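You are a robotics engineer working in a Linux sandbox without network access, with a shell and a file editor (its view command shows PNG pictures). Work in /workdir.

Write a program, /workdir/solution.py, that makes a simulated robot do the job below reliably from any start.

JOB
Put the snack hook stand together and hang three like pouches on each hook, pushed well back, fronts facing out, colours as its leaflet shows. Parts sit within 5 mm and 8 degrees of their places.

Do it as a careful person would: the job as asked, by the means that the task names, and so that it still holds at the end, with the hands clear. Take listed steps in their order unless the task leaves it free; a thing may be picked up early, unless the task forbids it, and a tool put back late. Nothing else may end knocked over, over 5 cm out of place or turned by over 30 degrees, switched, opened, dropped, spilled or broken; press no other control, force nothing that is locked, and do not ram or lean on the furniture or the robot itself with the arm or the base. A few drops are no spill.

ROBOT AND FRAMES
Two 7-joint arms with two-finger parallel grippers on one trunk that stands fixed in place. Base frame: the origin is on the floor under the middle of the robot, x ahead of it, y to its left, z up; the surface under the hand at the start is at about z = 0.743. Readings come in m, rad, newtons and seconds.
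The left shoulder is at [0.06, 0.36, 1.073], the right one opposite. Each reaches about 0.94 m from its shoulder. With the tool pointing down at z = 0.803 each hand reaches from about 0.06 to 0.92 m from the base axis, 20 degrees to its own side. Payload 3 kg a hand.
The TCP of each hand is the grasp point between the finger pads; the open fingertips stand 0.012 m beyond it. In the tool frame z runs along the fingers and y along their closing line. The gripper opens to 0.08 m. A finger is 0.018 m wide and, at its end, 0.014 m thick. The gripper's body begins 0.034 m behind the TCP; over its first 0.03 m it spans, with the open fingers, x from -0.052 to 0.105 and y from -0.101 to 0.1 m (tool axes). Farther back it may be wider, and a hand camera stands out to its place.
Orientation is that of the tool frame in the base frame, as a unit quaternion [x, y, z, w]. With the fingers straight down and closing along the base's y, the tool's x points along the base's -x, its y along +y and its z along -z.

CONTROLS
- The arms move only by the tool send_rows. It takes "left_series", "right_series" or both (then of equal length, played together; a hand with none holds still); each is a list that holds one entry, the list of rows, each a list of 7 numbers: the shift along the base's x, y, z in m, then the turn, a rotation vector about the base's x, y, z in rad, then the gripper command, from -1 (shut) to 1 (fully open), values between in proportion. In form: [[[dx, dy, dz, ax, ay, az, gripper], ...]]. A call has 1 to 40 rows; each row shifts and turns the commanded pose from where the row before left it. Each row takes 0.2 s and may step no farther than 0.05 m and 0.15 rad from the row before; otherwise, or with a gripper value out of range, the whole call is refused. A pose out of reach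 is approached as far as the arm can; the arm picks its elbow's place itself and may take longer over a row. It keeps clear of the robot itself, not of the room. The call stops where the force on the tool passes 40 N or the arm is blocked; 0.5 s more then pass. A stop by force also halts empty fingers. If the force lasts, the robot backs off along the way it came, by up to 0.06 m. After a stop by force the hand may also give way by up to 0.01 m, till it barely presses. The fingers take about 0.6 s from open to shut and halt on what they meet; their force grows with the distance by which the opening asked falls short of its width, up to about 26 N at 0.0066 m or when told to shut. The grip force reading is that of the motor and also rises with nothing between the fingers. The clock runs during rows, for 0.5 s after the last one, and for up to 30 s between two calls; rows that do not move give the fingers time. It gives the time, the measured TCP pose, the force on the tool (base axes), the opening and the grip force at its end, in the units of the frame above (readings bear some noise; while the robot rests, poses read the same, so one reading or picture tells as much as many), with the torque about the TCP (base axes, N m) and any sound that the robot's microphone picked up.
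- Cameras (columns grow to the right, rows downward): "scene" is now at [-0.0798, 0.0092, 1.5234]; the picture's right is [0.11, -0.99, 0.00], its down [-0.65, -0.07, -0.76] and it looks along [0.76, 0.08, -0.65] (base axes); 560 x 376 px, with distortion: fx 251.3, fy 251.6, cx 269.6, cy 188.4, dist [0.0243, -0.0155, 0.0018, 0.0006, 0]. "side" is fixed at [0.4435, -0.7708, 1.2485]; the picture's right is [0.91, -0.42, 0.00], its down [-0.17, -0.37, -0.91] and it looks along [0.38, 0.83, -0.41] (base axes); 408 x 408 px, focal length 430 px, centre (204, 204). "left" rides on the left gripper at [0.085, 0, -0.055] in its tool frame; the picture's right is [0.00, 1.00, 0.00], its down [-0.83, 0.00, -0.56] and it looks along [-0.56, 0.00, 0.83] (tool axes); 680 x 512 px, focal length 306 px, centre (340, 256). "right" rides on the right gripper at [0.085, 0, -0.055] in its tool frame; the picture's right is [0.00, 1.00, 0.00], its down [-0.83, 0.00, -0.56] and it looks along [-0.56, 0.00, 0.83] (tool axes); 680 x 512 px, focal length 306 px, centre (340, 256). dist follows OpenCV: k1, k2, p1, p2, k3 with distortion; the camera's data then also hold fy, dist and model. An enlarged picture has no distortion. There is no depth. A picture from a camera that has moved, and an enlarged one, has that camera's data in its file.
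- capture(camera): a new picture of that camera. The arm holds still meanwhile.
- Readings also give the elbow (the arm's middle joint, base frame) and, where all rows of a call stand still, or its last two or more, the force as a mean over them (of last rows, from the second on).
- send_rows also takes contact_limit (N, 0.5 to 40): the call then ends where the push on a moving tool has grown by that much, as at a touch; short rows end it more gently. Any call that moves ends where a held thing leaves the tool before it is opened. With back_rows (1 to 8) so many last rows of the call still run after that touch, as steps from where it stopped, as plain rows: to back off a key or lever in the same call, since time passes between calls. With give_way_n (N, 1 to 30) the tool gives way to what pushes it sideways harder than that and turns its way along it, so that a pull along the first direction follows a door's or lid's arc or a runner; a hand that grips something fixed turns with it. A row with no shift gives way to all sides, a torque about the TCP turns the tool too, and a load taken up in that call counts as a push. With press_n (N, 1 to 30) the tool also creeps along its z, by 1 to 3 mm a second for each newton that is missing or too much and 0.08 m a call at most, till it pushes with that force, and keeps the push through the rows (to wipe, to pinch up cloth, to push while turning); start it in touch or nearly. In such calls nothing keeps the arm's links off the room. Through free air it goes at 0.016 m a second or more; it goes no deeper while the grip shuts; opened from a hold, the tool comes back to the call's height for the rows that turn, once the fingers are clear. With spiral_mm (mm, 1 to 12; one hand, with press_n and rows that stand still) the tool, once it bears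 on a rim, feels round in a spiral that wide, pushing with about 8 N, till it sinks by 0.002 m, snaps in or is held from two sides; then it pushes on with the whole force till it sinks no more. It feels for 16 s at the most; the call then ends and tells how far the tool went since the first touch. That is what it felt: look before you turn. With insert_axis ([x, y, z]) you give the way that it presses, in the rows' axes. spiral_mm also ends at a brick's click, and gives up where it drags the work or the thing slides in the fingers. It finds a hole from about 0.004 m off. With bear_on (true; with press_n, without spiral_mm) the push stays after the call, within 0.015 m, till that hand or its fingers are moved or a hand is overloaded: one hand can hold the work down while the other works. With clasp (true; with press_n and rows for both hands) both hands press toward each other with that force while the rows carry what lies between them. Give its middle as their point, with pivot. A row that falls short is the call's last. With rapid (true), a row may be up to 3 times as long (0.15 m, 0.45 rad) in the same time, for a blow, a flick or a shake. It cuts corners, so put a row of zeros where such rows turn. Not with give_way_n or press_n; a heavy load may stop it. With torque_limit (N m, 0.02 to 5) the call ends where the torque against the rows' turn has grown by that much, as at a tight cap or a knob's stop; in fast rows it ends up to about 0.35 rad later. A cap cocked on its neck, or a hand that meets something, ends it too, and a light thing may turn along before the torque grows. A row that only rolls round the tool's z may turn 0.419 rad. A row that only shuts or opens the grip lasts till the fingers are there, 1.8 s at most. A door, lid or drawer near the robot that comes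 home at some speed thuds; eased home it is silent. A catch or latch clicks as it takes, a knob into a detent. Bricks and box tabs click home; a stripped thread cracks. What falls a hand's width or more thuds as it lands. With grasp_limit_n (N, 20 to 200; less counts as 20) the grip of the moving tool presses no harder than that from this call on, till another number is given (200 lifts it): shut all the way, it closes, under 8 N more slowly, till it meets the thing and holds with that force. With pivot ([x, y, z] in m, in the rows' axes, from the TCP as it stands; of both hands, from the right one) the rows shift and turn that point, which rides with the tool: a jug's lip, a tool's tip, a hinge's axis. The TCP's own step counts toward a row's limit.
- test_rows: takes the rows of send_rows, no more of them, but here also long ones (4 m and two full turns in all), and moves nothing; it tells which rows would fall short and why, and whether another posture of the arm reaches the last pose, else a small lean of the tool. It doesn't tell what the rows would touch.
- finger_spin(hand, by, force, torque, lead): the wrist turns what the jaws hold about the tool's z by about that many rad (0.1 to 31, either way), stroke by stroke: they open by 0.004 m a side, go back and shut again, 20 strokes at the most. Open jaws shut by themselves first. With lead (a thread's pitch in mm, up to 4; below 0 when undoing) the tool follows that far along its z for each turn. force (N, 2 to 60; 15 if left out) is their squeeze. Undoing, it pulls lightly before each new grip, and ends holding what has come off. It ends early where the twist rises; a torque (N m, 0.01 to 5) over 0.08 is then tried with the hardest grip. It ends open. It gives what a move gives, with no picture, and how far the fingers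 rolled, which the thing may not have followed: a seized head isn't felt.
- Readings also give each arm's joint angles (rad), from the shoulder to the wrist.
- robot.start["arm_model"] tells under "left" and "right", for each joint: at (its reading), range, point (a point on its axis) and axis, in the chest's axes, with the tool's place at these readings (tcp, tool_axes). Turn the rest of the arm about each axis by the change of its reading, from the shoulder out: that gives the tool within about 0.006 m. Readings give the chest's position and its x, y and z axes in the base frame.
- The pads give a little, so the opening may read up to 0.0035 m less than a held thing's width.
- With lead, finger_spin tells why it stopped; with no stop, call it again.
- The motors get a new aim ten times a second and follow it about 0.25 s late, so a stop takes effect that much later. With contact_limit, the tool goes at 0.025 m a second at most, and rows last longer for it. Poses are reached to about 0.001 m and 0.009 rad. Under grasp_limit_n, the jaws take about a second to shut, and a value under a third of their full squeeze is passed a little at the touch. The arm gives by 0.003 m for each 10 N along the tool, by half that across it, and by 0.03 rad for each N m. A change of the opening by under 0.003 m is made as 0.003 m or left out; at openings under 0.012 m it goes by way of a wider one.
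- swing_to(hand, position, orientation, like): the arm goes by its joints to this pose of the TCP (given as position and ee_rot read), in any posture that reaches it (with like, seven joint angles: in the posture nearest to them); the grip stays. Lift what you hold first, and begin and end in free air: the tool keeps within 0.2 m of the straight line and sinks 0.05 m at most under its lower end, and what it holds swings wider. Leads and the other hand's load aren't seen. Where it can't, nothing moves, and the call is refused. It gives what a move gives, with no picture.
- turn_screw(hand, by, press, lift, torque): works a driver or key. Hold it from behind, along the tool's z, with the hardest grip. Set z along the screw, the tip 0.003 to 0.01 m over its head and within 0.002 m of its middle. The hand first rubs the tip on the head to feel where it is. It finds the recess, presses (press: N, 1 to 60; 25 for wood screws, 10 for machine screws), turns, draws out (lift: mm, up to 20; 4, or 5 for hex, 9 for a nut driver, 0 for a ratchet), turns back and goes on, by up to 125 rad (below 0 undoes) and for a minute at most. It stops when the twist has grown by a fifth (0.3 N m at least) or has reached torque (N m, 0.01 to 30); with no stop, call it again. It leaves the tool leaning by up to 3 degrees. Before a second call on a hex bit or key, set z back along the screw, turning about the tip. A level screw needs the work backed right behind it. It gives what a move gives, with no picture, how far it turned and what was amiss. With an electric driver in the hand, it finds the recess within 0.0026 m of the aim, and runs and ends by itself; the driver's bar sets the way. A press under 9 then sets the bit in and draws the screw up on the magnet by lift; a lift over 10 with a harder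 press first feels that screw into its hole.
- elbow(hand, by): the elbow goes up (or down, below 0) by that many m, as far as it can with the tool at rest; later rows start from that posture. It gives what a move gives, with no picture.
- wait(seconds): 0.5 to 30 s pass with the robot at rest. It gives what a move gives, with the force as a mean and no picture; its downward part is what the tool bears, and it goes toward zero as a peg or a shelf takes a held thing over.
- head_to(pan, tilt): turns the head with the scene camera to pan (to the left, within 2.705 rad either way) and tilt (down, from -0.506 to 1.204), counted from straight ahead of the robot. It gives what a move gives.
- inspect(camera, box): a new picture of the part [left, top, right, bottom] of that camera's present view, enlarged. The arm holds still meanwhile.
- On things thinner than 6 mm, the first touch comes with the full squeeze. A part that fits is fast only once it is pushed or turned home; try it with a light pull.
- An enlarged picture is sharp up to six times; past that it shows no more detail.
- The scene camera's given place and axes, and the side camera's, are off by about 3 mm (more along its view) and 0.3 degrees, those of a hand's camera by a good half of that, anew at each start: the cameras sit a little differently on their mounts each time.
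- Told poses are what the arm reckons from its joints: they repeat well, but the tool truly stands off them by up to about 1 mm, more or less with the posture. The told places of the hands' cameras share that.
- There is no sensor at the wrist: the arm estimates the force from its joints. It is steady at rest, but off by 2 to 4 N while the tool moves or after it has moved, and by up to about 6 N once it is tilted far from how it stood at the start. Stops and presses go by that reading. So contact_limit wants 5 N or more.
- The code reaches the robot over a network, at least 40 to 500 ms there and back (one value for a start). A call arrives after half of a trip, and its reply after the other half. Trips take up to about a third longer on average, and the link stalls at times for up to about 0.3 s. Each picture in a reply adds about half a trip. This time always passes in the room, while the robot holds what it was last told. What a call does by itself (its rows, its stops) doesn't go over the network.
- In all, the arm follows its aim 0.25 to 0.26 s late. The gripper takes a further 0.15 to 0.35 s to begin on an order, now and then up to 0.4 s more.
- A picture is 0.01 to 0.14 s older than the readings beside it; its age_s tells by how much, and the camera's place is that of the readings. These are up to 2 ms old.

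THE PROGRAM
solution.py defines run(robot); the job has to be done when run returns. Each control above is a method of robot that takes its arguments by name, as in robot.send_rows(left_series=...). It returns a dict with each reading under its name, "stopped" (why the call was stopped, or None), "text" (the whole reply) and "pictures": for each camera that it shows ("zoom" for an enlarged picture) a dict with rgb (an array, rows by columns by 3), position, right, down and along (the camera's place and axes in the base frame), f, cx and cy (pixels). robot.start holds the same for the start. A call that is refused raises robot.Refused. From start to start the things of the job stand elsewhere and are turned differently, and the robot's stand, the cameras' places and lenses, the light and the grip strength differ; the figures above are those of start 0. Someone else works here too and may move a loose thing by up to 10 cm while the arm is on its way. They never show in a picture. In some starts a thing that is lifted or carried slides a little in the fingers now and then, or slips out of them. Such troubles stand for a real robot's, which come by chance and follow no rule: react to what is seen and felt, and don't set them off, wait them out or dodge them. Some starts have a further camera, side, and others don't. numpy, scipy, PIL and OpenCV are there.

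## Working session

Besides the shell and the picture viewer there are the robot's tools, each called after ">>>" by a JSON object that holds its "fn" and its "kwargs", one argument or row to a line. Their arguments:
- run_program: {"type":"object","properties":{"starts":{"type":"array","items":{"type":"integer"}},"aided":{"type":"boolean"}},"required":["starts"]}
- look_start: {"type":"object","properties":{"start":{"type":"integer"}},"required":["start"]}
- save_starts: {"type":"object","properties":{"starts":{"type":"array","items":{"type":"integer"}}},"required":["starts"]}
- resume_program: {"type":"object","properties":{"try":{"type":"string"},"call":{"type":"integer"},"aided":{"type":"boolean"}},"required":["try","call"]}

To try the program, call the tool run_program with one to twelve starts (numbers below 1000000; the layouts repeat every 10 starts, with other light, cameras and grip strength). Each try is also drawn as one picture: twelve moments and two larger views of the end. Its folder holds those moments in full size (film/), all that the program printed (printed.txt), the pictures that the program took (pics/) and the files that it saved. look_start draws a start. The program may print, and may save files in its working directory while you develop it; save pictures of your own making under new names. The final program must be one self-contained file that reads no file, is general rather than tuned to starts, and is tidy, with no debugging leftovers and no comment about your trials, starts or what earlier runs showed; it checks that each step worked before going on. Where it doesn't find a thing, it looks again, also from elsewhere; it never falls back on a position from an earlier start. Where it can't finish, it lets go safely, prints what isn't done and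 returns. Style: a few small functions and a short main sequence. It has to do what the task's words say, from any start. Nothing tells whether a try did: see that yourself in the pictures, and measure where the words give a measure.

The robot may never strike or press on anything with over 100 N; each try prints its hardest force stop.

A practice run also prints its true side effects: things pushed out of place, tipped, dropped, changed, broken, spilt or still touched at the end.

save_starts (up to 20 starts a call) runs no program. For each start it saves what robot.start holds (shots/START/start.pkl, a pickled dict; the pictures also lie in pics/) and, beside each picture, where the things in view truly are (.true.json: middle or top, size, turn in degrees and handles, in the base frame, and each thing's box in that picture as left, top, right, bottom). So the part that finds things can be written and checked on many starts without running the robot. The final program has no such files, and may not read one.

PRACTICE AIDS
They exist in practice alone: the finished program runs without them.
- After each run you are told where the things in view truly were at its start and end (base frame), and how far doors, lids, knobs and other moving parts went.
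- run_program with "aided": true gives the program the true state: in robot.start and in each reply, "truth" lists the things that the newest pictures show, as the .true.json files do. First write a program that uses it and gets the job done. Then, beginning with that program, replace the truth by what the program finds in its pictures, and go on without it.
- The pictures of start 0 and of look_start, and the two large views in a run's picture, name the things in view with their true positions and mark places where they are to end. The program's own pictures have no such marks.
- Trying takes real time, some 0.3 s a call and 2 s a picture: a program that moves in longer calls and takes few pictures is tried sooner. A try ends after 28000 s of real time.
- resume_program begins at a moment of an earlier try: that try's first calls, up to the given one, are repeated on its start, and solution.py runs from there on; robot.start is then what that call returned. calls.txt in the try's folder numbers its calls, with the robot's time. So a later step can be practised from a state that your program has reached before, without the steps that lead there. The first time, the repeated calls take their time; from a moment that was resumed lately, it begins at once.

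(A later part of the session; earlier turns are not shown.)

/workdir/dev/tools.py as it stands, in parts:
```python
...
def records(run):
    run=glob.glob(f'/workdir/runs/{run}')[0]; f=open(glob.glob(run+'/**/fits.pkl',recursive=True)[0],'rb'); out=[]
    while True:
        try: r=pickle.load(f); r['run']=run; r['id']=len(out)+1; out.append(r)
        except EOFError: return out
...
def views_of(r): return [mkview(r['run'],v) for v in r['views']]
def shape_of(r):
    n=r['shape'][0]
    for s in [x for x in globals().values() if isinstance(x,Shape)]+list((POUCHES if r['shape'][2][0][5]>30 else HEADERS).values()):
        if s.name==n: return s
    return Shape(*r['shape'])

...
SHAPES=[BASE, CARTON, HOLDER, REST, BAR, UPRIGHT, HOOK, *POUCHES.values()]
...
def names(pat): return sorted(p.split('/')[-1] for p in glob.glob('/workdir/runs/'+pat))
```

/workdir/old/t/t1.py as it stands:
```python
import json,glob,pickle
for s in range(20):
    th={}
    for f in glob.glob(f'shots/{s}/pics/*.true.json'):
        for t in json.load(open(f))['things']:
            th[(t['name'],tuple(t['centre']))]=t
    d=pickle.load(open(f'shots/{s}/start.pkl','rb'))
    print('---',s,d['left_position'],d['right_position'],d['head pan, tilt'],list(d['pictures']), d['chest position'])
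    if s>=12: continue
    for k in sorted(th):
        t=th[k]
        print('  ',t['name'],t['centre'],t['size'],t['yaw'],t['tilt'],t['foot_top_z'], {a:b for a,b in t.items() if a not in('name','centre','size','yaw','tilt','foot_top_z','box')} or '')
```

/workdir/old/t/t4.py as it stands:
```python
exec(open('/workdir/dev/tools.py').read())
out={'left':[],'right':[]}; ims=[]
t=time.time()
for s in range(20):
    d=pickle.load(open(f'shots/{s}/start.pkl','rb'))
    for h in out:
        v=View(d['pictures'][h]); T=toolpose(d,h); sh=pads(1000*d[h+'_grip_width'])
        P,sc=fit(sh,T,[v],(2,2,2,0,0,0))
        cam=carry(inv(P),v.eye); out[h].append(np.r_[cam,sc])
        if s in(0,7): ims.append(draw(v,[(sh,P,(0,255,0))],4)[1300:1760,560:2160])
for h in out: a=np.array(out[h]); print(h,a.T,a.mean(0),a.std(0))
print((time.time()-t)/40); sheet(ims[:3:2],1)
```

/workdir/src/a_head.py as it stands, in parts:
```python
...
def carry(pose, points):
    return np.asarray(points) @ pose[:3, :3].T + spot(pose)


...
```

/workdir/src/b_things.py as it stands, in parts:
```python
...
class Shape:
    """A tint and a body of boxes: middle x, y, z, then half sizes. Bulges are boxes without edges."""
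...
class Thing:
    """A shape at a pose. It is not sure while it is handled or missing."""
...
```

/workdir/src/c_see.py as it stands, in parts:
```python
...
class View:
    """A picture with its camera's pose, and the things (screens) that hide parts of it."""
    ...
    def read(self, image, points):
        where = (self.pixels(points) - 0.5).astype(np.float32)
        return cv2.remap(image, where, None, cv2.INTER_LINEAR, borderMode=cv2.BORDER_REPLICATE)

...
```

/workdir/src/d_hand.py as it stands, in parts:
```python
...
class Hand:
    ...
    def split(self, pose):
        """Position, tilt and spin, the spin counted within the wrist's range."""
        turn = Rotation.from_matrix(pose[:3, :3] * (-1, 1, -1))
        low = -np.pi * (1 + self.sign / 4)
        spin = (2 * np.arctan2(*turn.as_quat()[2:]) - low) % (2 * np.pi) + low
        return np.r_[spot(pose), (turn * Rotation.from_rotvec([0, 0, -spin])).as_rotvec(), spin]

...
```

```bash
cd /workdir && cat build.py dev/hook.py dev/tools.py rep.sh rep2.sh show.py ed.py; cat dev/assist.py
```

```text
# build.py final | dev [drop=pouch:1,hook:.5] [salt=n] [until=name|count] [resume=run:call] [extra=file]
import sys,glob,pickle,base64,ast
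src=''.join(open(f).read() for f in sorted(glob.glob('/workdir/src/*.py')))
if sys.argv[1]!='final':
    src+=open('/workdir/dev/hook.py').read(); o=dict(a.split('=') for a in sys.argv[2:])
    if 'drop' in o: src+="CFG['drop'] = %r\n"%{k:float(v) for k,v in (x.split(':') for x in o['drop'].split(','))}
    if 'salt' in o: src+="CFG['salt'] = %s\n"%o['salt']
    if 'until' in o: src+="CFG['until'] = %r\n"%(int(o['until']) if o['until'].isdigit() else o['until'])
    if 'resume' in o:
        run,n=o['resume'].split(':'); f=open(glob.glob(f'/workdir/runs/{run}/states.pkl')[0],'rb')
        while (st:=pickle.load(f))['n']!=int(n): pass
        print('resume',st['step'],st['tag']); src+="CFG['resume'] = pickle.loads(base64.b64decode(%r))\n"%base64.b64encode(pickle.dumps(st))
    if 'extra' in o: src+=open(o['extra']).read()
ast.parse(src); open('/workdir/solution.py','w').write(src); print(src.count('\n'),'lines')


# ================= development wrapper (not part of the final program)
import pickle, traceback, sys, time, base64, zlib
np.set_printoptions(precision=1, suppress=True, linewidth=200)
CFG = dict(drop={}, salt=0, resume=None, until=None)
_S = dict(n=0, t=0, pic=0, job=None, plan={})
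def _six(T): return np.r_[spot(T), Rotation.from_matrix(T[:3, :3]).as_euler('ZYX', degrees=True)]
_ROWS = {'upright': 35, 'bar': 35, 'hook': 35, 'pouch': 36}
class _Robot:
    def __init__(s, r): s.r = r; s.start = r.start; s.Refused = r.Refused
    def raw(s, name, kw):
        r = getattr(s.r, name)(**kw); _S['n'] += 1; _S['t'] = r.get('t', _S['t']); return r
    def inject(s, h, kw):
        hand = getattr(_S['job'], h); rows = kw[h + '_series'][0]
        if not hand.load or not np.abs(np.array(rows)[:, :3]).sum(): return
        kind = hand.load.shape.name.split()[-1]; key = id(hand.load), _S.get('step')
        if key not in _S['plan']: _S['plan'][key] = int(_S['rng'].integers(4, _ROWS[kind])) if _S['rng'].random() < CFG['drop'].get(kind, 0) else 10 ** 6
        k = _S['plan'][key]; _S['plan'][key] -= len(rows)
        if k >= len(rows): return
        _S['plan'][key] = 10 ** 6; g = min(hand.width + 12, 80) / 40 - 1
        new = rows[:k] + [[*r[:6], g] for r in rows[k:k + 6]]
        s.raw('send_rows', {**kw, h + '_series': [new[:40]]})
        s.raw('send_rows', {h + '_series': [[[0] * 6 + [g]] * 4]})
        r = s.raw('wait', dict(seconds=0.5)); r['stopped'] = 'INJECTED: the held thing left the tool'; return r
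    def __getattr__(s, name):
        def call(**kw):
            h = 'left' if 'left_series' in kw else 'right'
            r = (name == 'send_rows' and s.inject(h, kw)) or s.raw(name, kw)
            for p in (r.get('pictures') or {}).values():
                p['truth'] = r.get('truth') or []; p['n'] = _S['n']
            if name == 'test_rows' and 'short' in r['text']: print('  #%d test %s' % (_S['n'], r['text'][:260]))
            if name == 'send_rows':
                rows = kw[h + '_series'][0]
                who = [f.name for f in traceback.extract_stack()[:-2] if f.name not in ('main', 'run', '<module>', '_run', 'move', 'follow')][-3:]
                print('  #%d %.0fs %s %s n%d p%s F%s w%.1f J%s' % (_S['n'], _S['t'], h[0].upper(), '/'.join(who), len(rows), 1000 * np.array(r[h + '_position']), np.array(r[h + '_force']), 1000 * r[h + '_grip_width'], np.array(r[h + '_joint angles'])),
                      ('STOP ' + ('touch' if 'changed by as much' in r['stopped'] else '!!' + r['stopped'])) if r['stopped'] else '', '!!REACH ' + r['text'].split('as far as the arm can:')[1].split('\n')[0][:150] if 'out of reach' in r['text'] else '')
            if name == 'swing_to': print('  #%d untwist' % _S['n'], kw['hand'])
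            return r
        return call
_vi = View.__init__
def _vinit(self, picture, shift=0.0, white=1.0, screens=()):
    _vi(self, picture, shift, white, screens)
    self.truth, self.n, self.white = picture.get('truth', []), picture.get('n', 0), white
    self.meta = {k: v for k, v in picture.items() if k not in ('rgb', 'truth')}; self.shift = shift
View.__init__ = _vinit
_NAMES = {'base': 'base', 'upright': 'upright', 'cross': 'cross', 'hook': 'display', 'green': 'pea snack', 'red': 'haw', 'yellow': 'peanut', "hook's": 'display'}
_MID = {'base': (0, 0, 19), 'upright': (0, 0, 100), 'cross': (0, 0, 16), 'display': (-50, 0, 8)}
def _key(shape): return _NAMES.get(shape.name.split()[0]) if shape.name != 'hook rest' else None
def _truths(shape, views):
    out = {}; key = _key(shape)
    for v in views:
        for t in v.truth:
            if key and key in t['name']:
                c = 1000 * np.array(t['centre']); y = t['yaw'] + 90
                if key == 'upright': y = (y + 45) % 90 - 45
                if key == 'cross': y = (y + 90) % 180 - 90
                T = at(*c, y, pitch=-t['tilt'] * (key == 'display' and t['tilt'] < 15)) @ at(*-np.array(_MID.get(key, (0, 0, -43))))
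                out[tuple(np.round(c / 8))] = (T, t['tilt'], c)
    return list(out.values())
def _err(shape, pose, views):
    T = _truths(shape, views)
    if not T: return ''
    m = carry(pose, _MID.get(_key(shape), (0, 0, -43))); t, tilt, c = min(T, key=lambda t: norm(t[2] - m))
    if tilt > 15 or tilt_of(pose) > 15: return 'errc%s tilt %d/%d yaw %d/%d' % (m - c, tilt_of(pose), tilt, yaw_of(pose), yaw_of(t)) + ' !!OFF' * bool(norm(m - c) > 5 or (abs(tilt - tilt_of(pose)) > 10 and shape is not UPRIGHT))
    mid = at(z=100) if shape.name == 'upright' else at(-100) if 'tip' in shape.name else np.eye(4)
    e = _six(inv(t @ mid) @ pose @ mid)
    if shape.name in ('upright', 'cross bar'): e[3] = (e[3] + 45) % 90 - 45
    return 'err%s tilt %d' % (e, tilt) + ' !!OFF' * bool(norm(e[:3]) > 4.5 or abs(e[3:]).max() > 5)
def _dump(kind, shape, views, **kw):
    _S['pic'] += 1
    pk = lambda s: (s.name, s.tint, s.boxes, s.hole)
    pickle.dump(dict(kind=kind, shape=pk(shape), who=[f.name for f in traceback.extract_stack()[:-2] if f.name != 'refit'][-3:], truths=_truths(shape, views), table=_S['job'].table,
                     views=[dict(meta=v.meta, shift=v.eye - 1000 * np.array(v.meta['position']), white=v.white, n=v.n, truth=v.truth, screens=[(pk(s.shape), s.pose) for s in v.screens]) for v in views], **kw), _S['log'])
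    _S['log'].flush()
_fit, _ranked = fit, ranked
def fit(shape, guess, views, doubt):
    pose, score = _fit(shape, guess, views, doubt)
    if _S.get('in'): return pose, score
    _dump('fit', shape, views, guess=guess, doubt=doubt, pose=pose, score=score)
    print('FIT %d %s %s %.2f' % (_S['pic'], [f.name for f in traceback.extract_stack()[:-1] if f.name not in ('refit', 'look')][-1], shape.name, score), 'at', _six(pose), 'd', _six(inv(guess) @ pose), _err(shape, pose, views))
    return pose, score
def ranked(shape, guesses, views, doubt):
    _S['in'] = 1; t0 = time.time(); guesses = list(guesses)
    try: found = _ranked(shape, guesses, views, doubt)
    finally: _S['in'] = 0
    _dump('ranked', shape, views, guesses=guesses, doubt=doubt, found=found)
    print('RANK %d' % _S['pic'], traceback.extract_stack()[-2].name, shape.name, '%.0fs' % (time.time() - t0), ' '.join('%.2f' % s for _, s in found[:5]), *(('at', _six(found[0][0]), _err(shape, found[0][0], views)) if found else ()))
    return found
_plan = Bench.plan_shift
def _plan_shift(self, thing):
    t0 = time.time(); _save('plan', thing); hand, pose, grip, place = r = _plan(self, thing)
    print('Plan #%d %.0fs %s %s w%.0f from %s tilt %d tool %d -> %s yaw %d tilt %d tool %d' % (_S['n'], time.time() - t0, thing.shape.name, hand.side, grip.width, thing.middle().round() - (0, 0, round(self.table)), tilt_of(pose), 180 - tilt_of(pose @ grip.pose), carry(place, thing.shape.pivot)[:2].round(), yaw_of(place), tilt_of(place), 180 - tilt_of(place @ grip.pose)))
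    return r
Bench.plan_shift = _plan_shift
_SHAPES = [BASE, CARTON, HOLDER, REST, BAR, UPRIGHT, HOOK, *POUCHES.values()]
def _save(tag, thing=None):
    j = _S['job']; ix = lambda t: j.things.index(t) if t else None
    st = dict(n=_S['n'], tag=tag, thing=ix(thing), step=_S.get('step'), table=j.table, colours=j.colours, base=j.base.pose,
              things=[(_SHAPES.index(t.shape), {k: v for k, v in vars(t).items() if k != 'shape'}) for t in j.things],
              hands=[dict(opening=h.opening, offset=h.offset, white=h.white, grasp=h.grasp, lens_pose=h.lens_pose, lens=h.lens and h.lens.meta, load=ix(h.load), pose=h.pose, width=h.width) for h in j.hands])
    pickle.dump(st, _S['states']); _S['states'].flush()
def _load(j, st):
    j.table, j.colours, j.base.pose = st['table'], st['colours'], st['base']
    for i, d in st['things']:
        t = j.base if i == 0 else Thing(_SHAPES[i], at()); vars(t).update(d); j.things.append(t)
    for h, d in zip(j.hands, st['hands']):
        vars(h).update(d); h.load = None if d['load'] is None else j.things[d['load']]
        h.lens = d['lens'] and View({**d['lens'], 'rgb': np.zeros((512, 680, 3))})
    _S['n'] = st['n']
_regroup = Job.regroup
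def _rg(self): _save('regroup'); print('Regroup #%d' % _S['n']); _regroup(self)
Job.regroup = _rg
def _step(job, name, step):
    st = CFG['resume']
    if st:
        if st['step'] != name: return True
        CFG['resume'] = None
        if st['tag'] == 'regroup': job.regroup()
    _S['step'] = name; _save('step'); print('== %s #%d %.0fs' % (name, _S['n'], _S['t']))
    if job.attempt(name, step): return True
    print('Failed', name); job.attempt('let go', job.let_go)
def _run(robot, job):
    done = True
    for name, step in job.building_steps():
        if not done and not ('hook ' in name and job.stock(BAR)[0].mounted): break
        done = _step(job, name, step) and done
        if CFG['until'] == name: done = False; break
    for k in range(2 if done else 0):
        for p in job.left_over():
            _step(job, 'pouch %d %s %d' % (job.things.index(p) - 1, p.shape.tint, k), partial(job.hang_pouch, p))
            if CFG['until'] == job.things.index(p) - 1: return
    done = done and not job.left_over() and _step(job, 'last look', job.last_look)
    job.attempt('clear', job.clear_hands)
    print('Done.' if done else 'Not done:', len(job.left_over()))
def run(robot):
    _S['log'] = open('fits.pkl', 'wb'); _S['states'] = open('states.pkl', 'wb')
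    _S['rng'] = np.random.default_rng([CFG['salt'], zlib.crc32(robot.start['pictures']['scene']['rgb'].tobytes()) if 'scene' in (robot.start.get('pictures') or {}) else 0])
    if 'mix' in CFG['drop']: CFG['drop'] = [dict(pouch=.7), dict(hook=1, pouch=.5), dict(upright=1, bar=1, hook=1, pouch=.3)][int(_S['rng'].integers(3))]; print(CFG['drop'])
    robot = _Robot(robot); job = _S['job'] = Job(robot)
    if CFG['resume']: _load(job, CFG['resume'])
    try: _run(robot, job)
    except Exception: print('!!CRASH', traceback.format_exc())
    for i in range(42): print(' ' * 80)
import sys,json,pickle,glob,time
exec(''.join(open(f).read() for f in sorted(glob.glob('/workdir/src/*.py'))))
np.set_printoptions(precision=2,suppress=True,linewidth=170)
def loadpic(f):
    p=json.load(open(f+'.json')); p['rgb']=cv2.imread(f+'.png')[:,:,::-1].copy(); return p
def toolpose(d,h):
    T=np.eye(4); T[:3,:3]=Rotation.from_quat(d[h+'_ee_rot']).as_matrix(); T[:3,3]=1000*np.array(d[h+'_position']); return T
def six(T): return np.r_[spot(T),Rotation.from_matrix(T[:3,:3]).as_euler('ZYX',degrees=True)]
def draw(view,items,scale=1,crop=None):
    im=np.clip(view.rgb*160,0,255).astype(np.uint8)[:,:,::-1].copy()
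    im=cv2.resize(im,None,fx=scale,fy=scale,interpolation=cv2.INTER_CUBIC); U=[]
    for shape,pose,col in items:
        p=shape.outline(0.01,1500,carry(inv(pose),view.eye))[0]; P=carry(pose,p); P=P[view.shows(P)]
        u=view.pixels(P)*scale; U.append(u)
        for x,y in u.astype(int): im[y,x]=col
    if crop:
        U=np.vstack(U)
        if len(U):
            c=(U.min(0)+U.max(0))/2; r=max((U.max(0)-U.min(0))/crop)*1.15/2*np.array(crop)
            a=np.maximum(c-r,0).astype(int); b=(c+r).astype(int); im=im[a[1]:b[1]+1,a[0]:b[0]+1]
        k=min(crop[0]/im.shape[1],crop[1]/im.shape[0]); im=cv2.resize(im,None,fx=k,fy=k,interpolation=cv2.INTER_AREA)
        o=np.zeros((crop[1],crop[0],3),np.uint8); o[:im.shape[0],:im.shape[1]]=im[:crop[1],:crop[0]]; im=o
    return im
def sheet(ims,cols,out='/workdir/v/a.png'):
    ims=list(ims); ims+=[ims[0]*0]*(-len(ims)%cols)
    cv2.imwrite(out,np.vstack([np.hstack(ims[i:i+cols]) for i in range(0,len(ims),cols)]))
def records(run):
    run=glob.glob(f'/workdir/runs/{run}')[0]; f=open(glob.glob(run+'/**/fits.pkl',recursive=True)[0],'rb'); out=[]
    while True:
        try: r=pickle.load(f); r['run']=run; r['id']=len(out)+1; out.append(r)
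        except EOFError: return out
_IDX={};_NS={}
_key=lambda m:(*np.round(m['position'],4),round(m['f'],1),round(m['cx'],1),m.get('age_s'))
def mkview(run,v):
    if run not in _IDX:
        _IDX[run]={}; _NS[run]={}
        for g in sorted(glob.glob(run+'/pics/*.json'),key=lambda g:int(g.split('/')[-1].split('_')[0])):
            if 'true' not in g: _IDX[run].setdefault(_key(json.load(open(g))),[]).append(g[:-5]+'.png')
        for r in records(run.split('/')[-1]):
            for w in r['views']: _NS[run].setdefault(_key(w['meta']),set()).add(w['n'])
    k=_key(v['meta']); f=_IDX[run][k][sorted(_NS[run][k]).index(v['n'])]
    p=dict(v['meta']); p['rgb']=cv2.imread(f)[:,:,::-1].copy()
    w=View(p,v['shift'],v['white'],[Thing(Shape(*s),q) for s,q in v['screens']]); w.truth=v['truth']; return w
def views_of(r): return [mkview(r['run'],v) for v in r['views']]
def shape_of(r):
    n=r['shape'][0]
    for s in [x for x in globals().values() if isinstance(x,Shape)]+list((POUCHES if r['shape'][2][0][5]>30 else HEADERS).values()):
        if s.name==n: return s
    return Shape(*r['shape'])

def states(run):
    f=open(glob.glob(f'/workdir/runs/{run}/states.pkl')[0],'rb'); out=[]
    while True:
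        try: out.append(pickle.load(f))
        except EOFError: return out
class FakeRobot:
    start={s+k:v for s in('left','right') for k,v in(('_position',[.52,.5 if s=='left' else -.5,1.1]),('_ee_rot',[0,1,0,0]),('_grip_width',.08),('_joint angles',[0]*7))}
    Refused=KeyError
    def test_rows(s,**k): return {'text':''}
SHAPES=[BASE, CARTON, HOLDER, REST, BAR, UPRIGHT, HOOK, *POUCHES.values()]
def job_of(st):
    j=Job(FakeRobot()); j.table,j.colours,j.base.pose=st['table'],st['colours'],st['base']
    for i,d in st['things']:
        t=j.base if i==0 else Thing(SHAPES[i],at()); vars(t).update(d); j.things.append(t)
    for h,d in zip(j.hands,st['hands']): vars(h).update(d); h.load=None if d['load'] is None else j.things[d['load']]
    return j
def names(pat): return sorted(p.split('/')[-1] for p in glob.glob('/workdir/runs/'+pat))
#!/bin/bash
for r in runs/$1; do echo "== $r $(grep -c REACH $r/printed.txt) reach $(grep -c stand_aside $r/printed.txt) aside $(grep -c untwist $r/printed.txt) untwist"; grep -E '!!|^Trouble|^Not|^Done|^Plan|^Failed|^Traceback|Error' $r/printed.txt | grep -vE "REACH|survey base|RANK.* search |register base 0.[012]" | sed -E '/^(FIT|RANK)/s/ at \[[^]]*\]( d \[[^]]*\])?//; s/  */ /g; s/\[ /[/g; s/\(the readings are.*//; s/; the commanded pose.*//; s/ F\[.*INJECTED.*/ INJ/' | grep -v "slipped out" | cut -c1-${2:-150}; done
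#!/bin/bash
grep -E '!!|^Trouble|^Not|^Done|^Plan|^Failed|^Traceback|Error|^==|RANK.*examine' runs/$1/printed.txt | grep -vE "REACH|survey base|RANK.* search |^FIT|^RANK.*track_down" | sed -E 's/  */ /g; s/\[ /[/g; s/\(the readings are.*//; s/; the commanded pose.*//; s/ F\[.*INJECTED.*/ INJ/; s/ F\[.*STOP !!stopped in row [0-9]* \([a-z]* hand\)//; s/(examine [a-z ]*) [0-9]*s ([0-9.]*) [-0-9. ]* at/\1 \2/; s/([0-9])\.[0-9]?([] ])/\1\2/g; s/Trouble with [^:]*:/T:/' | grep -v "slipped out" | uniq | cut -c1-${2:-140}
exec(open('/workdir/dev/tools.py').read())
# show.py cols run:id,id run:id ...
ims=[]
for a in sys.argv[2:]:
    run,ids=a.split(':'); R=records(run)
    for i in ids.split(','):
        full=i.endswith('f'); r=R[int(i.rstrip('f'))-1]; sh=Shape(*r['shape'])
        items=[(sh,r['pose'],(0,255,0))] if r['kind']=='fit' else [(sh,p,(0,255,0) if s>0.3 else (255,0,255)) for p,s in r['found']]
        for v in views_of(r): ims.append(cv2.resize(draw(v,items,1),(480,360),interpolation=cv2.INTER_AREA) if full else draw(v,items,1,(480,360)))
sheet(ims,int(sys.argv[1]))
def sub(f,a,b,n=1):
    import glob
    p=glob.glob('/workdir/src/%s*.py'%f)[0] if len(f)==1 else '/workdir/'+f
    s=open(p).read(); assert s.count(a)>=1 and (n==0 or s.count(a)==n),(f,a[:60],s.count(a)); open(p,'w').write(s.replace(a,b))
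def fallen_poses(shape, views, *rest):
    mid = np.array(_MID.get(_key(shape), (0, 0, -43)), float); rng = np.random.default_rng(0); out = []
    known = [carry(t.pose, mid) for t in _S['job'].known() if t.shape is shape]
    for T, tilt, c in _truths(shape, views):
        if all(norm(c - k) > 12 for k in known):
            for _ in range(3):
                turns = Rotation.random(12000, rng)
                poses = around(at(), np.hstack([c - turns.apply(mid), turns.as_rotvec(degrees=True)]))
                out += list(shortlist(shape, poses[abs(np.degrees(np.arccos(abs(poses[:, 2, 2]))) - min(tilt, 180 - tilt)) < 15], views, 6, 1))
    return out
```

```bash
cd /workdir && cat t1.py t3.py t4.py; ls runs | tail -50 | tr '\n' ' '; nproc; df -h /workdir | tail -1
```

```text
# offline check of grips/plans on the ten layouts, from the truth
exec(open('/workdir/dev/tools.py').read())
def layout(s,move=True):
    T={}
    for f in glob.glob(f'shots/{s}/pics/*.true.json'):
        d=json.load(open(f))
        for t in (d if isinstance(d,list) else d.get('things',d)): T[(t['name'],tuple(t['centre']))]=t
    P=lambda k,off:[at(*1000*np.array(t['centre']),t['yaw']+90)@at(*off) for (n,c),t in T.items() if k in n]
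    j=Job(FakeRobot()); j.base.pose=P('base',(0,0,-19))[0]; j.table=j.base.pose[2,3]
    mean=lambda L:level(np.mean(L,0))
    po=[Thing(POUCHES[c],p) for c,k in(('green','pea snack'),('red','haw'),('yellow','peanut')) for p in P(k,(0,0,43))]
    H=mean(P('upright',(0,0,-112))); R=mean(P('display',(50,0,-33)))
    j.things=[j.base,Thing(CARTON,mean([t.pose for t in po])),*po,Thing(BAR,P('cross',(0,0,-16))[0]),Thing(HOLDER,H),*[Thing(UPRIGHT,H@at(0,y,12)) for y in(-30,30)],Thing(REST,R),*[Thing(HOOK,R@at(0,y,27,pitch=-2)) for y in(50,0,-50)]]
    if not move: return j
    b=j.base.pose; d=next(d for d in range(0,400,5) if j.workable(at(x=-d)@b)); b=b@at(yaw=np.clip((b[1,3]-60)/10-yaw_of(b),-d/12,d/12)); d=next(d for d in range(0,400,5) if j.workable(at(x=-d)@b))
    j.base.pose=at(x=-d)@b; return j
if __name__=='__main__' and sys.argv[0]=='t1.py':
  for s in range(10):
    j=layout(s); t0=time.time(); u=j.stock(UPRIGHT); bar,=j.stock(BAR)
    ix=lambda t:next((i for i,g in enumerate(t.shape.usual) if g is j.usual_grip(t,t.pose)),'X')
    print(s,six(j.base.pose)[[0,1,3]].round(),'upr',ix(u[0]),end=' '); u[0].pose=j.base.pose@at(50,-135,8); print(ix(u[1]),'bar',ix(bar),end=' ')
    if ix(bar)=='X':
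        try: h,p,g,pl=j.plan_shift(bar); print(h.side,g.width,round(180-tilt_of(p@g.pose)),spot(g.pose).round(),six(pl)[:4].round(),'%.0fs'%(time.time()-t0),end=' ')
        except Trouble as e: print(e)
    u[1].pose=j.base.pose@at(50,135,8); bar.pose=j.base.pose@BAR_PLACE
    print('hooks',[ix(t) for t in j.stock(HOOK)],'pouches',*[ix(t) for t in j.things if t.shape.hole])
exec(open('/workdir/dev/tools.py').read())
for run,ids in (('029_start43',(64,66,68)),('029_start34',(69,)),('029_start41',(112,))):
  R=records(run)
  for i in ids:
    r=R[i-1]; V=views_of(r); sh=shape_of(r); F=ranked(sh,fallen_poses(sh,V,r['table']),V,loose(sh,6))
    print(run,i,['%.2f/%d'%(s,min(norm(carry(p,(-50,0,8) if sh is HOOK else sh.pivot)-t[2]) for t in r['truths'])) for p,s in F])
r=R[119]; V=views_of(r); print(six(fit(shape_of(r),r['guess'],V,(0,7,7,8,0,0))[0]),fit(shape_of(r),r['guess'],V,(0,7,7,8,0,0))[1],six(r['guess']))
exec(open('t1.py').read())
UPRIGHT.usual[0]=Grip(hold(z=188,lean=35),16,36); BAR.usual[0]=Grip(hold(z=22,tip=-20,spin=-90),4.8,30); HOOK.usual[0]=Grip(hold(z=23,tip=-28,spin=-90),11.3,30)
CARTON.boxes[0,3:5]=84,112
def slack(j,base):
    return min(j.left.slack(base @ at(50, SOCKETS[0], 8) @ UPRIGHT.usual[0].pose), j.left.slack(base @ BAR_PLACE @ BAR.usual[0].pose), j.left.slack(base @ BAR_PLACE @ at(0, SEATS[2], 8) @ HOOK.usual[0].pose), j.right.slack(base @ at(-32, SEATS[0], 182) @ POUCHES["red"].usual[0].pose))
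def plan(j):
    b=j.base.pose
    merit=lambda p: min(slack(j,p),12)*10+min(p[0,3],750)-abs(yaw_of(p))-norm(spot(p-b))/10
    goals=sorted((at(x,y,j.table,yaw) for x,y,yaw in product(range(680,820,10),range(-40,170,10),(-8,0,8))),key=merit,reverse=True)
    free=lambda h,c,p: h.reaches(p@c) and j.clear(h.bodies([at(z=3)@p@c],80),3,j.base)
    C=[[c for tip,x,sk in product((0,8,16),(-15,-60,-105),(0,-6,-12,8)) if free(h,c:=at(x+47,162*h.sign,1.5,sk*h.sign,roll=tip*h.sign)@hold(-47,0,12,spin=90*h.sign),b)] for h in j.hands]
    for g in goals:
        if merit(g)<merit(b)+15: return
        way=[at(*spot(b+(g-b)*k),yaw_of(b+(g-b)*k)) for k in(1,.75,.5,.25)]
        if j.clear([Thing(BASE,at(z=9)@g)],8,j.base) and j.clear([Thing(BASE,at(z=3)@p) for p in way],2,j.base):
            cs=[next((c for c in cc if all(free(h,c,p) for p in way)),None) for h,cc in zip(j.hands,C)]
            if all(c is not None for c in cs): return g,cs
rng=np.random.default_rng(0)
for s in range(10):
    j=layout(s,False); b0=j.base.pose; print(s,end=' ')
    for k in range(5):
        while k:
            a=rng.uniform(0,6.28); d=rng.uniform(50,100); j.base.pose=at(d*np.cos(a),d*np.sin(a))@b0
            if j.clear([Thing(BASE,at(z=6)@j.base.pose)],5,j.base): break
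        print(tuple(six(j.base.pose)[:2].round().astype(int).tolist()),end='')
        for _ in range(3):
            r=plan(j)
            if not r: break
            j.base.pose=r[0]; print('>%d,%d,%d t%s'%(*six(r[0])[[0,1,3]],[round(180-tilt_of(c)) for c in r[1]]),end='')
            if slack(j,r[0])>10: break
        print(' XX'*bool(slack(j,j.base.pose)<10),end='  ')
    print()
016_start23 016_start24 016_start25 016_start26 017_start21 018_start27 018_start29 018_start31 018_start33 018_start34 018_start35 019_start27 019_start29 019_start31 019_start33 019_start34 019_start35 020_start37 021_start40 021_start41 021_start42 021_start43 021_start44 021_start45 021_start46 021_start47 021_start48 021_start49 022_start41 023_start47 024_start29 025_start47 026_start41 026_start43 027_start43 028_start44 029_start34 029_start41 029_start43 029_start48 030_start50 030_start51 030_start52 030_start53 030_start54 030_start55 030_start56 030_start57 030_start58 030_start59 2
/dev/vda        252G  4.6G   77G   6% /
```

View /workdir/start0/pics/000_scene.png

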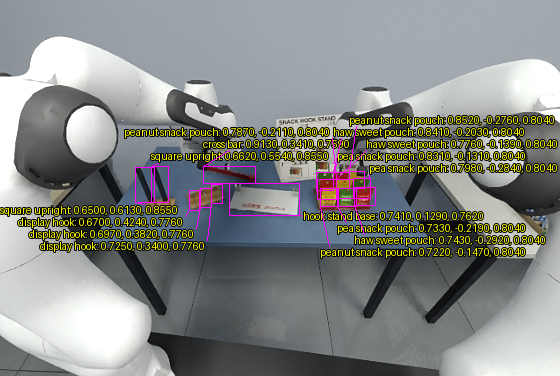

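```bash
cd /workdir && cp -r src old/src_030 && cat > t5.py <<'E'
exec(open('/workdir/dev/tools.py').read())
MID={'upright':(0,0,100),'cross bar':(0,0,16),'hook':(-50,0,8)}
out=[]
for run in names('029_*')+names('030_*'):
    seen=[]
    for r in records(run):
        if r['kind']!='ranked' or r['who'][-1] not in('track_down','examine'): continue
        sh=shape_of(r); mid=MID.get(sh.name,(0,0,-43))
        known=[carry(q,mid) for s,q in r['views'][0]['screens'] if s[0]==sh.name]
        T=[t for t in r['truths'] if all(norm(t[2]-k)>12 for k in known) and t[2][2]>r['table']-5]
        if not T: continue
        key=(r['who'][-1],sh.name,tuple(np.round(T[0][2]/10)))
        if seen.count(key)>=(1 if r['who'][-1]=='examine' else 1): continue
        seen.append(key); out.append((run,r['id']))
        print(len(out)-1,run[4:],r['id'],r['who'][-1][:5],sh.name[:6],len(r['views']),*['%s t%d'%((t[2]-(0,0,r['table'])).round().astype(int),t[1]) for t in T])
pickle.dump(out,open('set.pkl','wb'))
E
python t5.py | awk '{printf "%s | ", $0} NR%2==0{print ""}' | sed 's/  */ /g; s/start//g'
```

```text
0 34 35 exami cross 2 [846 477 16] t0 | 1 34 38 track cross 2 [847 481 16] t0 | 
2 34 40 exami cross 2 [672 126 24] t0 | 3 34 50 track uprigh 2 [749 274 108] t0 | 
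4 34 51 exami uprigh 2 [749 274 108] t0 | 5 34 69 track hook 2 [679 405 33] t2 | 
6 34 70 exami hook 2 [679 405 33] t2 | 7 34 93 track red po 2 [ 659 -254 61] t0 | 
8 34 94 exami red po 2 [ 659 -254 61] t0 | 9 41 32 exami cross 2 [923 383 16] t0 | 
10 41 33 exami cross 2 [687 39 24] t0 | 11 41 82 track yellow 2 [ 759 -217 60] t0 | 
12 41 83 exami yellow 2 [ 759 -217 60] t0 | 13 41 112 track red po 2 [ 861 -287 54] t66 | 
14 41 113 exami red po 2 [ 861 -287 54] t66 | 15 43 34 exami cross 2 [947 402 16] t0 | 
16 43 35 exami cross 2 [678 123 24] t0 | 17 43 45 track uprigh 2 [753 271 108] t0 | 
18 43 46 exami uprigh 2 [753 271 108] t0 | 19 43 64 track hook 2 [663 219 20] t3 | 
20 43 65 exami hook 2 [663 219 20] t3 | 21 48 40 exami cross 2 [794 347 17] t0 | 
22 50 39 exami cross 3 [913 341 15] t0 | 23 50 40 exami cross 3 [670 129 23] t0 | 
24 50 58 track hook 3 [671 423 33] t2 | 25 50 59 exami hook 3 [671 423 33] t2 | 
26 50 73 track hook 3 [718 130 197] t2 | 27 50 74 exami hook 3 [718 130 197] t2 | 
28 50 78 track hook 3 [642 198 17] t5 | 29 50 79 exami hook 3 [642 198 17] t5 | 
30 50 80 exami hook 3 [599 301 11] t3 | 31 50 98 track green 3 [550 220 7] t96 | 
32 50 99 exami green 3 [550 220 7] t96 | 33 50 102 track green 3 [402 -11 262] t33 [512 105 325] t61 [402 215 262] t33 | 
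34 50 103 exami green 3 [350 -5 582] t32 [460 110 644] t61 [351 224 582] t33 | 35 50 104 track green 3 [351 224 582] t32 | 
36 50 105 track green 3 [406 137 305] t48 [456 208 325] t61 [407 280 305] t48 | 37 50 106 exami green 3 [291 95 571] t32 [402 208 636] t61 [292 324 571] t32 | 
38 50 107 track green 3 [292 323 571] t32 | 39 50 109 track green 3 [577 365 293] t42 [645 452 325] t60 [577 536 292] t42 | 
40 50 110 exami green 3 [485 342 579] t32 [544 447 643] t60 [484 571 579] t32 | 41 50 114 exami green 3 [348 -13 572] t32 [457 98 634] t60 [348 216 570] t32 | 
42 50 115 track green 3 [348 215 570] t32 | 43 50 118 track green 3 [292 324 569] t31 | 
44 50 121 exami green 3 [486 339 584] t31 [539 445 647] t59 [485 569 585] t31 | 45 50 127 track red po 3 [654 230 16] t91 | 
46 50 128 exami red po 3 [654 230 16] t91 | 47 50 241 track red po 3 [655 230 16] t91 [541 8 32] t88 [512 128 32] t88 | 
48 50 242 exami red po 3 [655 230 16] t91 [541 8 32] t88 [512 128 32] t88 | 49 50 267 exami green 3 [356 228 265] t9 [516 339 9] t89 [552 299 24] t84 [465 342 327] t37 [355 454 265] t8 | 
50 50 268 track green 3 [354 454 265] t8 [516 339 9] t89 [552 299 24] t84 | 51 50 269 exami green 3 [368 220 263] t9 [516 339 9] t89 [552 299 24] t84 [478 332 324] t37 [369 446 263] t9 | 
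52 50 276 track red po 3 [611 235 10] t90 [512 128 32] t88 | 53 50 290 exami red po 3 [611 235 10] t90 [512 128 32] t88 | 
54 50 295 track yellow 3 [664 -22 18] t88 [599 50 56] t0 | 55 50 296 exami yellow 3 [664 -22 18] t88 [599 50 56] t0 | 
56 50 303 track yellow 3 [ 531 -222 230] t155 [507 48 7] t96 [626 -98 305] t127 [531 27 230] t156 | 57 50 304 exami yellow 3 [ 503 -522 324] t146 [507 48 7] t96 | 
58 50 305 track green 3 [552 299 24] t84 | 59 50 307 exami green 3 [552 299 24] t84 | 
60 50 442 track yellow 3 [ 472 -167 253] t103 [324 308 254] t121 [578 -30 333] t75 [324 309 254] t121 [472 102 254] t104 | 61 50 443 exami yellow 3 [ 385 -164 579] t104 [485 520 344] t111 [436 -67 659] t76 [387 105 577] t103 | 
62 50 444 track yellow 3 [ 638 -298 290] t94 [485 520 344] t111 [ 703 -192 335] t75 [638 -87 289] t93 | 63 50 445 exami yellow 3 [ 509 -322 580] t104 [485 520 344] t111 [ 493 -228 659] t76 [508 -57 580] t104 | 
64 50 446 track yellow 3 [471 -42 305] t89 [485 520 344] t111 [515 50 334] t75 [469 140 305] t88 | 65 50 447 exami yellow 3 [ 492 -519 348] t94 [317 -83 572] t121 [ 491 -519 348] t94 [418 53 654] t94 [318 189 571] t121 | 
66 50 448 track yellow 3 [ 548 -456 290] t93 [317 189 570] t121 [ 614 -352 332] t76 [ 548 -244 291] t94 | 67 50 449 exami yellow 3 [ 422 -486 583] t104 [317 189 571] t122 [ 503 -354 663] t76 [ 424 -220 583] t104 | 
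68 50 450 track yellow 3 [509 -83 254] t104 [485 522 342] t112 [614 49 331] t76 [509 183 255] t104 | 69 50 451 exami yellow 3 [422 -86 579] t104 [485 522 342] t112 [421 -38 658] t76 [411 167 578] t104 | 
70 50 452 track yellow 3 [411 166 578] t104 [545 340 283] t112 [606 450 329] t94 [544 561 284] t112 | 71 50 456 track yellow 3 [ 473 -164 253] t104 [486 520 343] t112 [578 -31 333] t76 [473 102 253] t104 | 
72 50 457 exami yellow 3 [ 384 -167 585] t105 [486 520 343] t112 [431 -77 664] t76 [386 99 585] t105 | 73 50 458 track yellow 3 [ 638 -298 291] t94 [487 520 343] t112 [ 702 -192 333] t76 [639 -88 288] t94 | 
74 50 459 exami yellow 3 [ 511 -328 584] t105 [487 521 343] t112 [ 490 -230 663] t77 [510 -61 585] t104 | 75 50 465 exami yellow 3 [ 321 -216 497] t105 [485 521 343] t112 [426 -80 577] t77 [320 50 498] t105 | 
76 50 466 track yellow 3 [321 50 498] t105 [544 343 283] t113 [606 449 329] t94 [543 561 283] t112 | 77 50 467 exami yellow 3 [321 50 498] t105 [408 312 563] t122 [503 449 647] t94 [408 585 562] t122 | 
78 51 32 track uprigh 3 [ 854 -117 29] t103 | 79 51 33 exami uprigh 3 [ 854 -117 29] t103 | 
80 52 40 exami cross 3 [918 356 16] t0 | 81 52 41 exami cross 3 [670 -64 24] t1 | 
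82 52 58 track cross 3 [767 -21 128] t48 | 83 52 59 exami cross 3 [767 -21 128] t48 | 
84 53 38 track uprigh 3 [786 2 108] t0 | 85 53 39 exami uprigh 3 [786 2 108] t0 | 
86 54 34 exami cross 3 [846 477 15] t0 | 87 54 35 exami cross 3 [670 129 23] t0 | 
88 54 39 track uprigh 3 [735 606 111] t0 | 89 54 40 exami uprigh 3 [735 606 111] t0 | 
90 54 61 track hook 3 [705 214 197] t2 | 91 54 62 exami hook 3 [705 214 197] t2 | 
92 54 69 track hook 3 [715 136 197] t2 | 93 54 70 exami hook 3 [715 136 197] t2 | 
94 54 74 track hook 3 [686 354 32] t2 | 95 54 75 exami hook 3 [686 354 32] t2 | 
96 54 97 track green 3 [629 54 56] t0 | 97 54 98 exami green 3 [629 54 56] t0 | 
98 54 99 exami green 3 [599 44 56] t0 | 99 54 105 track green 3 [577 72 6] t95 | 
100 54 106 exami green 3 [577 72 6] t95 | 101 54 109 track green 3 [526 520 352] t43 | 
102 54 114 track green 3 [577 362 292] t43 [646 451 325] t61 [576 537 293] t43 | 103 54 115 exami green 3 [485 331 579] t33 [534 436 642] t61 [487 560 578] t33 | 
104 54 119 track red po 3 [685 -99 66] t43 | 105 54 120 exami red po 3 [685 -99 66] t43 | 
106 54 134 track yellow 3 [ 717 -179 61] t6 | 107 54 135 exami yellow 3 [ 717 -179 61] t6 | 
108 54 136 exami yellow 3 [ 600 -199 56] t0 | 109 54 153 track green 3 [472 -27 260] t31 [612 104 8] t91 [582 84 324] t57 [472 201 261] t29 | 
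110 54 154 exami green 3 [420 -29 559] t29 [612 104 8] t91 [503 100 623] t57 [419 199 560] t24 | 111 54 155 track green 3 [419 199 559] t24 [612 104 8] t91 | 
112 54 156 exami green 3 [448 -10 268] t24 [612 104 8] t91 [558 103 330] t52 [448 220 269] t24 | 113 54 157 track green 3 [507 126 304] t39 [612 104 8] t91 [557 197 323] t50 [507 266 303] t31 | 
114 54 160 track green 3 [619 539 9] t88 [612 104 8] t91 | 115 54 161 exami green 3 [619 539 9] t88 [612 104 8] t91 | 
116 54 164 track green 3 [501 209 262] t85 [612 104 8] t91 [611 326 328] t113 [502 443 261] t85 | 117 54 165 exami green 3 [444 -17 269] t85 [612 104 8] t91 [553 102 333] t113 [445 220 266] t82 | 
118 54 166 track green 3 [520 518 352] t92 [612 104 8] t91 | 119 54 167 exami green 3 [443 -12 268] t82 [612 104 8] t91 [553 101 331] t107 [442 220 266] t79 | 
120 54 168 track green 3 [550 440 303] t90 [612 104 8] t91 [598 516 324] t104 [550 592 302] t91 | 121 54 169 exami green 3 [444 -15 266] t76 [612 104 8] t91 [551 101 332] t104 [444 217 266] t76 | 
122 54 170 track green 3 [444 217 266] t76 [612 104 8] t91 | 123 54 179 track red po 3 [640 16 13] t96 | 
124 54 180 exami red po 3 [640 16 13] t96 | 125 54 183 track red po 3 [ 508 -183 261] t69 [618 -63 327] t97 [508 55 262] t69 | 
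126 54 184 exami red po 3 [ 449 -181 579] t69 [ 475 -110 645] t97 [449 57 579] t69 | 127 54 185 track red po 3 [ 607 -227 295] t79 [ 678 -137 327] t93 [608 -45 293] t75 | 
128 54 186 exami red po 3 [ 507 -249 597] t61 [ 478 -186 664] t89 [508 -11 596] t61 | 129 54 187 track red po 3 [ 542 -102 305] t72 [588 -27 325] t85 [540 49 305] t72 | 
130 54 188 exami red po 3 [ 420 -143 568] t57 [467 -68 634] t85 [420 94 568] t57 | 131 54 189 track red po 3 [ 570 -440 290] t67 [ 641 -350 325] t81 [ 570 -260 291] t63 | 
132 54 190 exami red po 3 [ 473 -465 576] t53 [ 533 -347 642] t81 [ 472 -227 577] t54 | 133 54 191 track red po 3 [531 -67 259] t53 [635 45 325] t81 [530 168 259] t53 | 
134 54 192 exami red po 3 [462 -84 583] t53 [445 -63 649] t81 [447 132 582] t53 | 135 54 193 track red po 3 [447 132 582] t53 | 
136 54 194 exami red po 3 [ 566 -289 295] t53 [ 675 -169 362] t81 [566 -51 297] t53 | 137 54 198 exami red po 3 [ 452 -183 564] t53 [ 491 -106 630] t81 [452 53 565] t53 | 
138 54 200 exami red po 3 [ 515 -254 591] t52 [ 488 -190 658] t81 [514 -18 591] t53 | 139 54 202 exami red po 3 [ 422 -141 581] t53 [456 -75 649] t81 [423 94 582] t53 | 
140 54 206 exami red po 3 [ 365 -177 510] t49 [473 -63 576] t77 [366 56 510] t49 | 141 54 207 track red po 3 [366 56 511] t49 | 
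142 54 211 track yellow 3 [ 768 -247 60] t0 | 143 54 214 exami yellow 3 [ 768 -247 60] t0 | 
144 54 226 track green 3 [605 113 7] t91 | 145 54 227 exami green 3 [605 113 7] t91 | 
146 54 234 track green 3 [553 518 333] t122 | 147 54 235 exami green 3 [572 115 401] t112 [678 213 449] t140 [572 309 399] t112 | 
148 54 236 track green 3 [572 310 399] t112 | 149 54 258 track yellow 3 [683 52 134] t3 | 
150 54 259 exami yellow 3 [683 52 134] t3 | 151 54 271 track green 3 [560 518 359] t85 | 
152 54 272 exami green 3 [567 121 423] t75 [686 215 469] t103 [568 310 423] t75 | 153 55 31 exami cross 3 [876 328 15] t0 | 
154 55 32 exami cross 3 [612 124 23] t0 | 155 55 50 track hook 3 [540 308 6] t90 | 
156 55 51 exami hook 3 [540 308 6] t90 | 157 55 52 exami hook 3 [601 123 14] t90 | 
158 55 63 track hook 3 [656 126 198] t2 | 159 55 64 exami hook 3 [656 126 198] t2 | 
160 55 68 track hook 3 [730 328 33] t2 | 161 55 69 exami hook 3 [730 328 33] t2 | 
162 57 31 exami cross 3 [926 330 16] t0 | 163 57 32 exami cross 3 [671 47 24] t0 | 
164 57 53 track hook 3 [690 137 198] t2 | 165 57 54 exami hook 3 [690 137 198] t2 | 
166 57 58 track hook 3 [856 221 7] t90 | 167 57 59 exami hook 3 [856 221 7] t90 | 
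168 57 67 track hook 3 [780 6 14] t90 | 169 57 68 exami hook 3 [780 6 14] t90 | 
170 58 34 track uprigh 3 [685 -10 108] t0 | 171 58 35 exami uprigh 3 [685 -10 108] t0 | 
172 58 45 exami cross 3 [794 346 16] t0 | 173 58 56 track cross 3 [793 344 16] t0 | 
174 58 57 exami cross 3 [793 344 16] t0 | 175 58 101 track yellow 3 [ 696 -270 61] t0 | 
176 58 102 exami yellow 3 [ 696 -270 61] t0 | 177 58 121 track green 3 [546 -27 57] t0 | 
178 58 122 exami green 3 [546 -27 57] t0 | 179 58 123 exami green 3 [598 145 57] t0 | 
180 58 149 track red po 3 [ 554 -325 7] t95 | 181 58 150 exami red po 3 [ 554 -325 7] t95 | 
182 58 161 track yellow 3 [ 622 -133 136] t2 | 183 58 162 exami yellow 3 [ 622 -133 136] t2 | 
184 58 167 track green 3 [ 524 -186 7] t95 | 185 58 168 exami green 3 [ 524 -186 7] t95 | 
186 58 171 track green 3 [ 409 -327 258] t107 [ 518 -210 325] t79 [409 -93 258] t107 | 187 58 172 exami green 3 [ 352 -326 571] t107 [ 460 -211 636] t79 [352 -94 571] t107 | 
188 58 173 track green 3 [ 587 -426 291] t96 [ 656 -338 323] t78 [ 587 -247 290] t96 | 189 58 174 exami green 3 [ 492 -454 569] t105 [ 537 -340 633] t77 [ 490 -222 569] t105 | 
190 58 175 track green 3 [ 399 -221 301] t88 [ 448 -147 323] t75 [400 -73 302] t87 | 191 58 176 exami green 3 [ 282 -262 569] t100 [ 392 -147 634] t72 [283 -31 568] t100 | 
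192 58 177 track green 3 [ 573 -440 289] t88 [ 642 -349 322] t70 [ 573 -262 288] t87 | 193 58 178 exami green 3 [ 475 -467 559] t47 [ 532 -350 625] t19 [ 475 -232 558] t47 | 
194 58 179 track green 3 [533 -69 248] t46 [629 47 314] t19 [532 167 248] t46 | 195 58 180 exami green 3 [467 -71 555] t46 [451 -48 622] t18 [450 143 556] t46 | 
196 58 181 track green 3 [ 516 -519 338] t35 [ 517 -519 338] t35 | 197 58 184 track green 3 [ 406 -328 246] t45 [ 510 -209 314] t17 [407 -92 248] t44 | 
198 58 185 exami green 3 [ 348 -327 555] t44 [ 450 -211 623] t16 [349 -91 556] t44 | 199 58 186 track green 3 [ 583 -428 278] t34 [ 648 -337 315] t16 [ 582 -245 279] t33 | 
200 58 187 exami green 3 [ 486 -454 555] t43 [ 533 -338 622] t15 [ 484 -218 554] t43 | 201 58 188 track green 3 [ 395 -224 292] t28 [ 440 -147 315] t15 [394 -71 292] t27 | 
202 58 189 exami green 3 [ 279 -264 555] t43 [ 379 -148 624] t14 [278 -30 556] t42 | 203 58 190 track green 3 [ 569 -442 280] t32 [ 634 -351 314] t14 [ 569 -258 278] t32 | 
204 58 191 exami green 3 [ 409 -381 523] t41 [ 511 -264 591] t13 [ 408 -146 522] t41 | 205 58 200 track green 3 [ 554 -108 32] t88 | 
206 58 201 exami green 3 [ 554 -108 32] t88 | 207 59 36 exami cross 3 [909 331 16] t0 | 
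208 59 37 exami cross 3 [671 12 24] t0 | 209 59 55 track hook 3 [720 90 198] t2 | 
210 59 56 exami hook 3 [720 90 198] t2 | 211 59 60 track hook 3 [654 153 11] t90 | 
212 59 61 exami hook 3 [654 153 11] t90 | 213 59 72 track hook 3 [707 -69 198] t2 | 
214 59 73 exami hook 3 [707 -69 198] t2 | 
```

```bash
cd /workdir && cat > t5.py <<'E'
exec(open('/workdir/dev/tools.py').read())
MID={'upright':(0,0,100),'cross bar':(0,0,16),'hook':(-50,0,8)}
SETS=dict(track='34:69 43:64 50:58 50:73 50:78 55:50 57:58 57:67 59:60 54:61 59:72 41:112 50:98 50:127 50:276 50:295 50:305 54:97 54:105 54:119 54:160 54:179 54:226 54:258 58:121 58:149 58:161 58:167 58:200 51:32 53:38 52:58 34:38',
 exam='43:65 50:74 50:79 50:80 55:51 55:52 57:59 57:68 59:61 41:113 50:99 50:128 50:290 50:296 50:307 54:106 54:120 54:161 54:180 54:227 58:122 58:150 58:168 58:201 51:33 52:59')
if sys.argv[0]=='t5.py':
  for k,L in SETS.items():
    out=[]
    for a in L.split():
        s,i=a.split(':'); run=('029' if int(s)<50 else '030')+'_start'+s; r=records(run)[int(i)-1]; V=views_of(r)
        for v,w in zip(r['views'],V): v['meta']=dict(v['meta'],rgb=np.round(w.rgb*v['white']).astype(np.uint8))
        r['tag']=a; out.append(r)
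    pickle.dump(out,open(k+'.pkl','wb'))
  print([t for t in r['views'][0]['truth'] if 'cross' in t['name']])
def load(k,kind=''):
    for r in pickle.load(open('/workdir/'+k+'.pkl','rb')):
        if kind not in r['shape'][0] and r['tag'] not in kind: continue
        sh=shape_of(r); mid=MID.get(sh.name,(0,0,-43)); byname={s.name:s for s in SHAPES}
        V=[View(v['meta'],v['shift'],v['white'],[Thing(byname.get(s[0]) or Shape(*s),q) for s,q in v['screens']]) for v in r['views']]
        known=[carry(q,mid) for s,q in r['views'][0]['screens'] if s[0]==sh.name]
        T=[t for t in r['truths'] if all(norm(t[2]-k)>12 for k in known) and r['table']-5<t[2][2]<r['table']+220]
        yield r,sh,V,T,mid
E
python t5.py; python show.py 3 030_start58:150 030_start55:52 030_start57:68 030_start58:201
```

```text
[{'name': 'cross bar', 'centre': [0.767, -0.021, 0.861], 'size': [0.293, 0.023, 0.032], 'yaw': -90.0, 'tilt': 48, 'foot_top_z': [0.742, 0.98]}]
```

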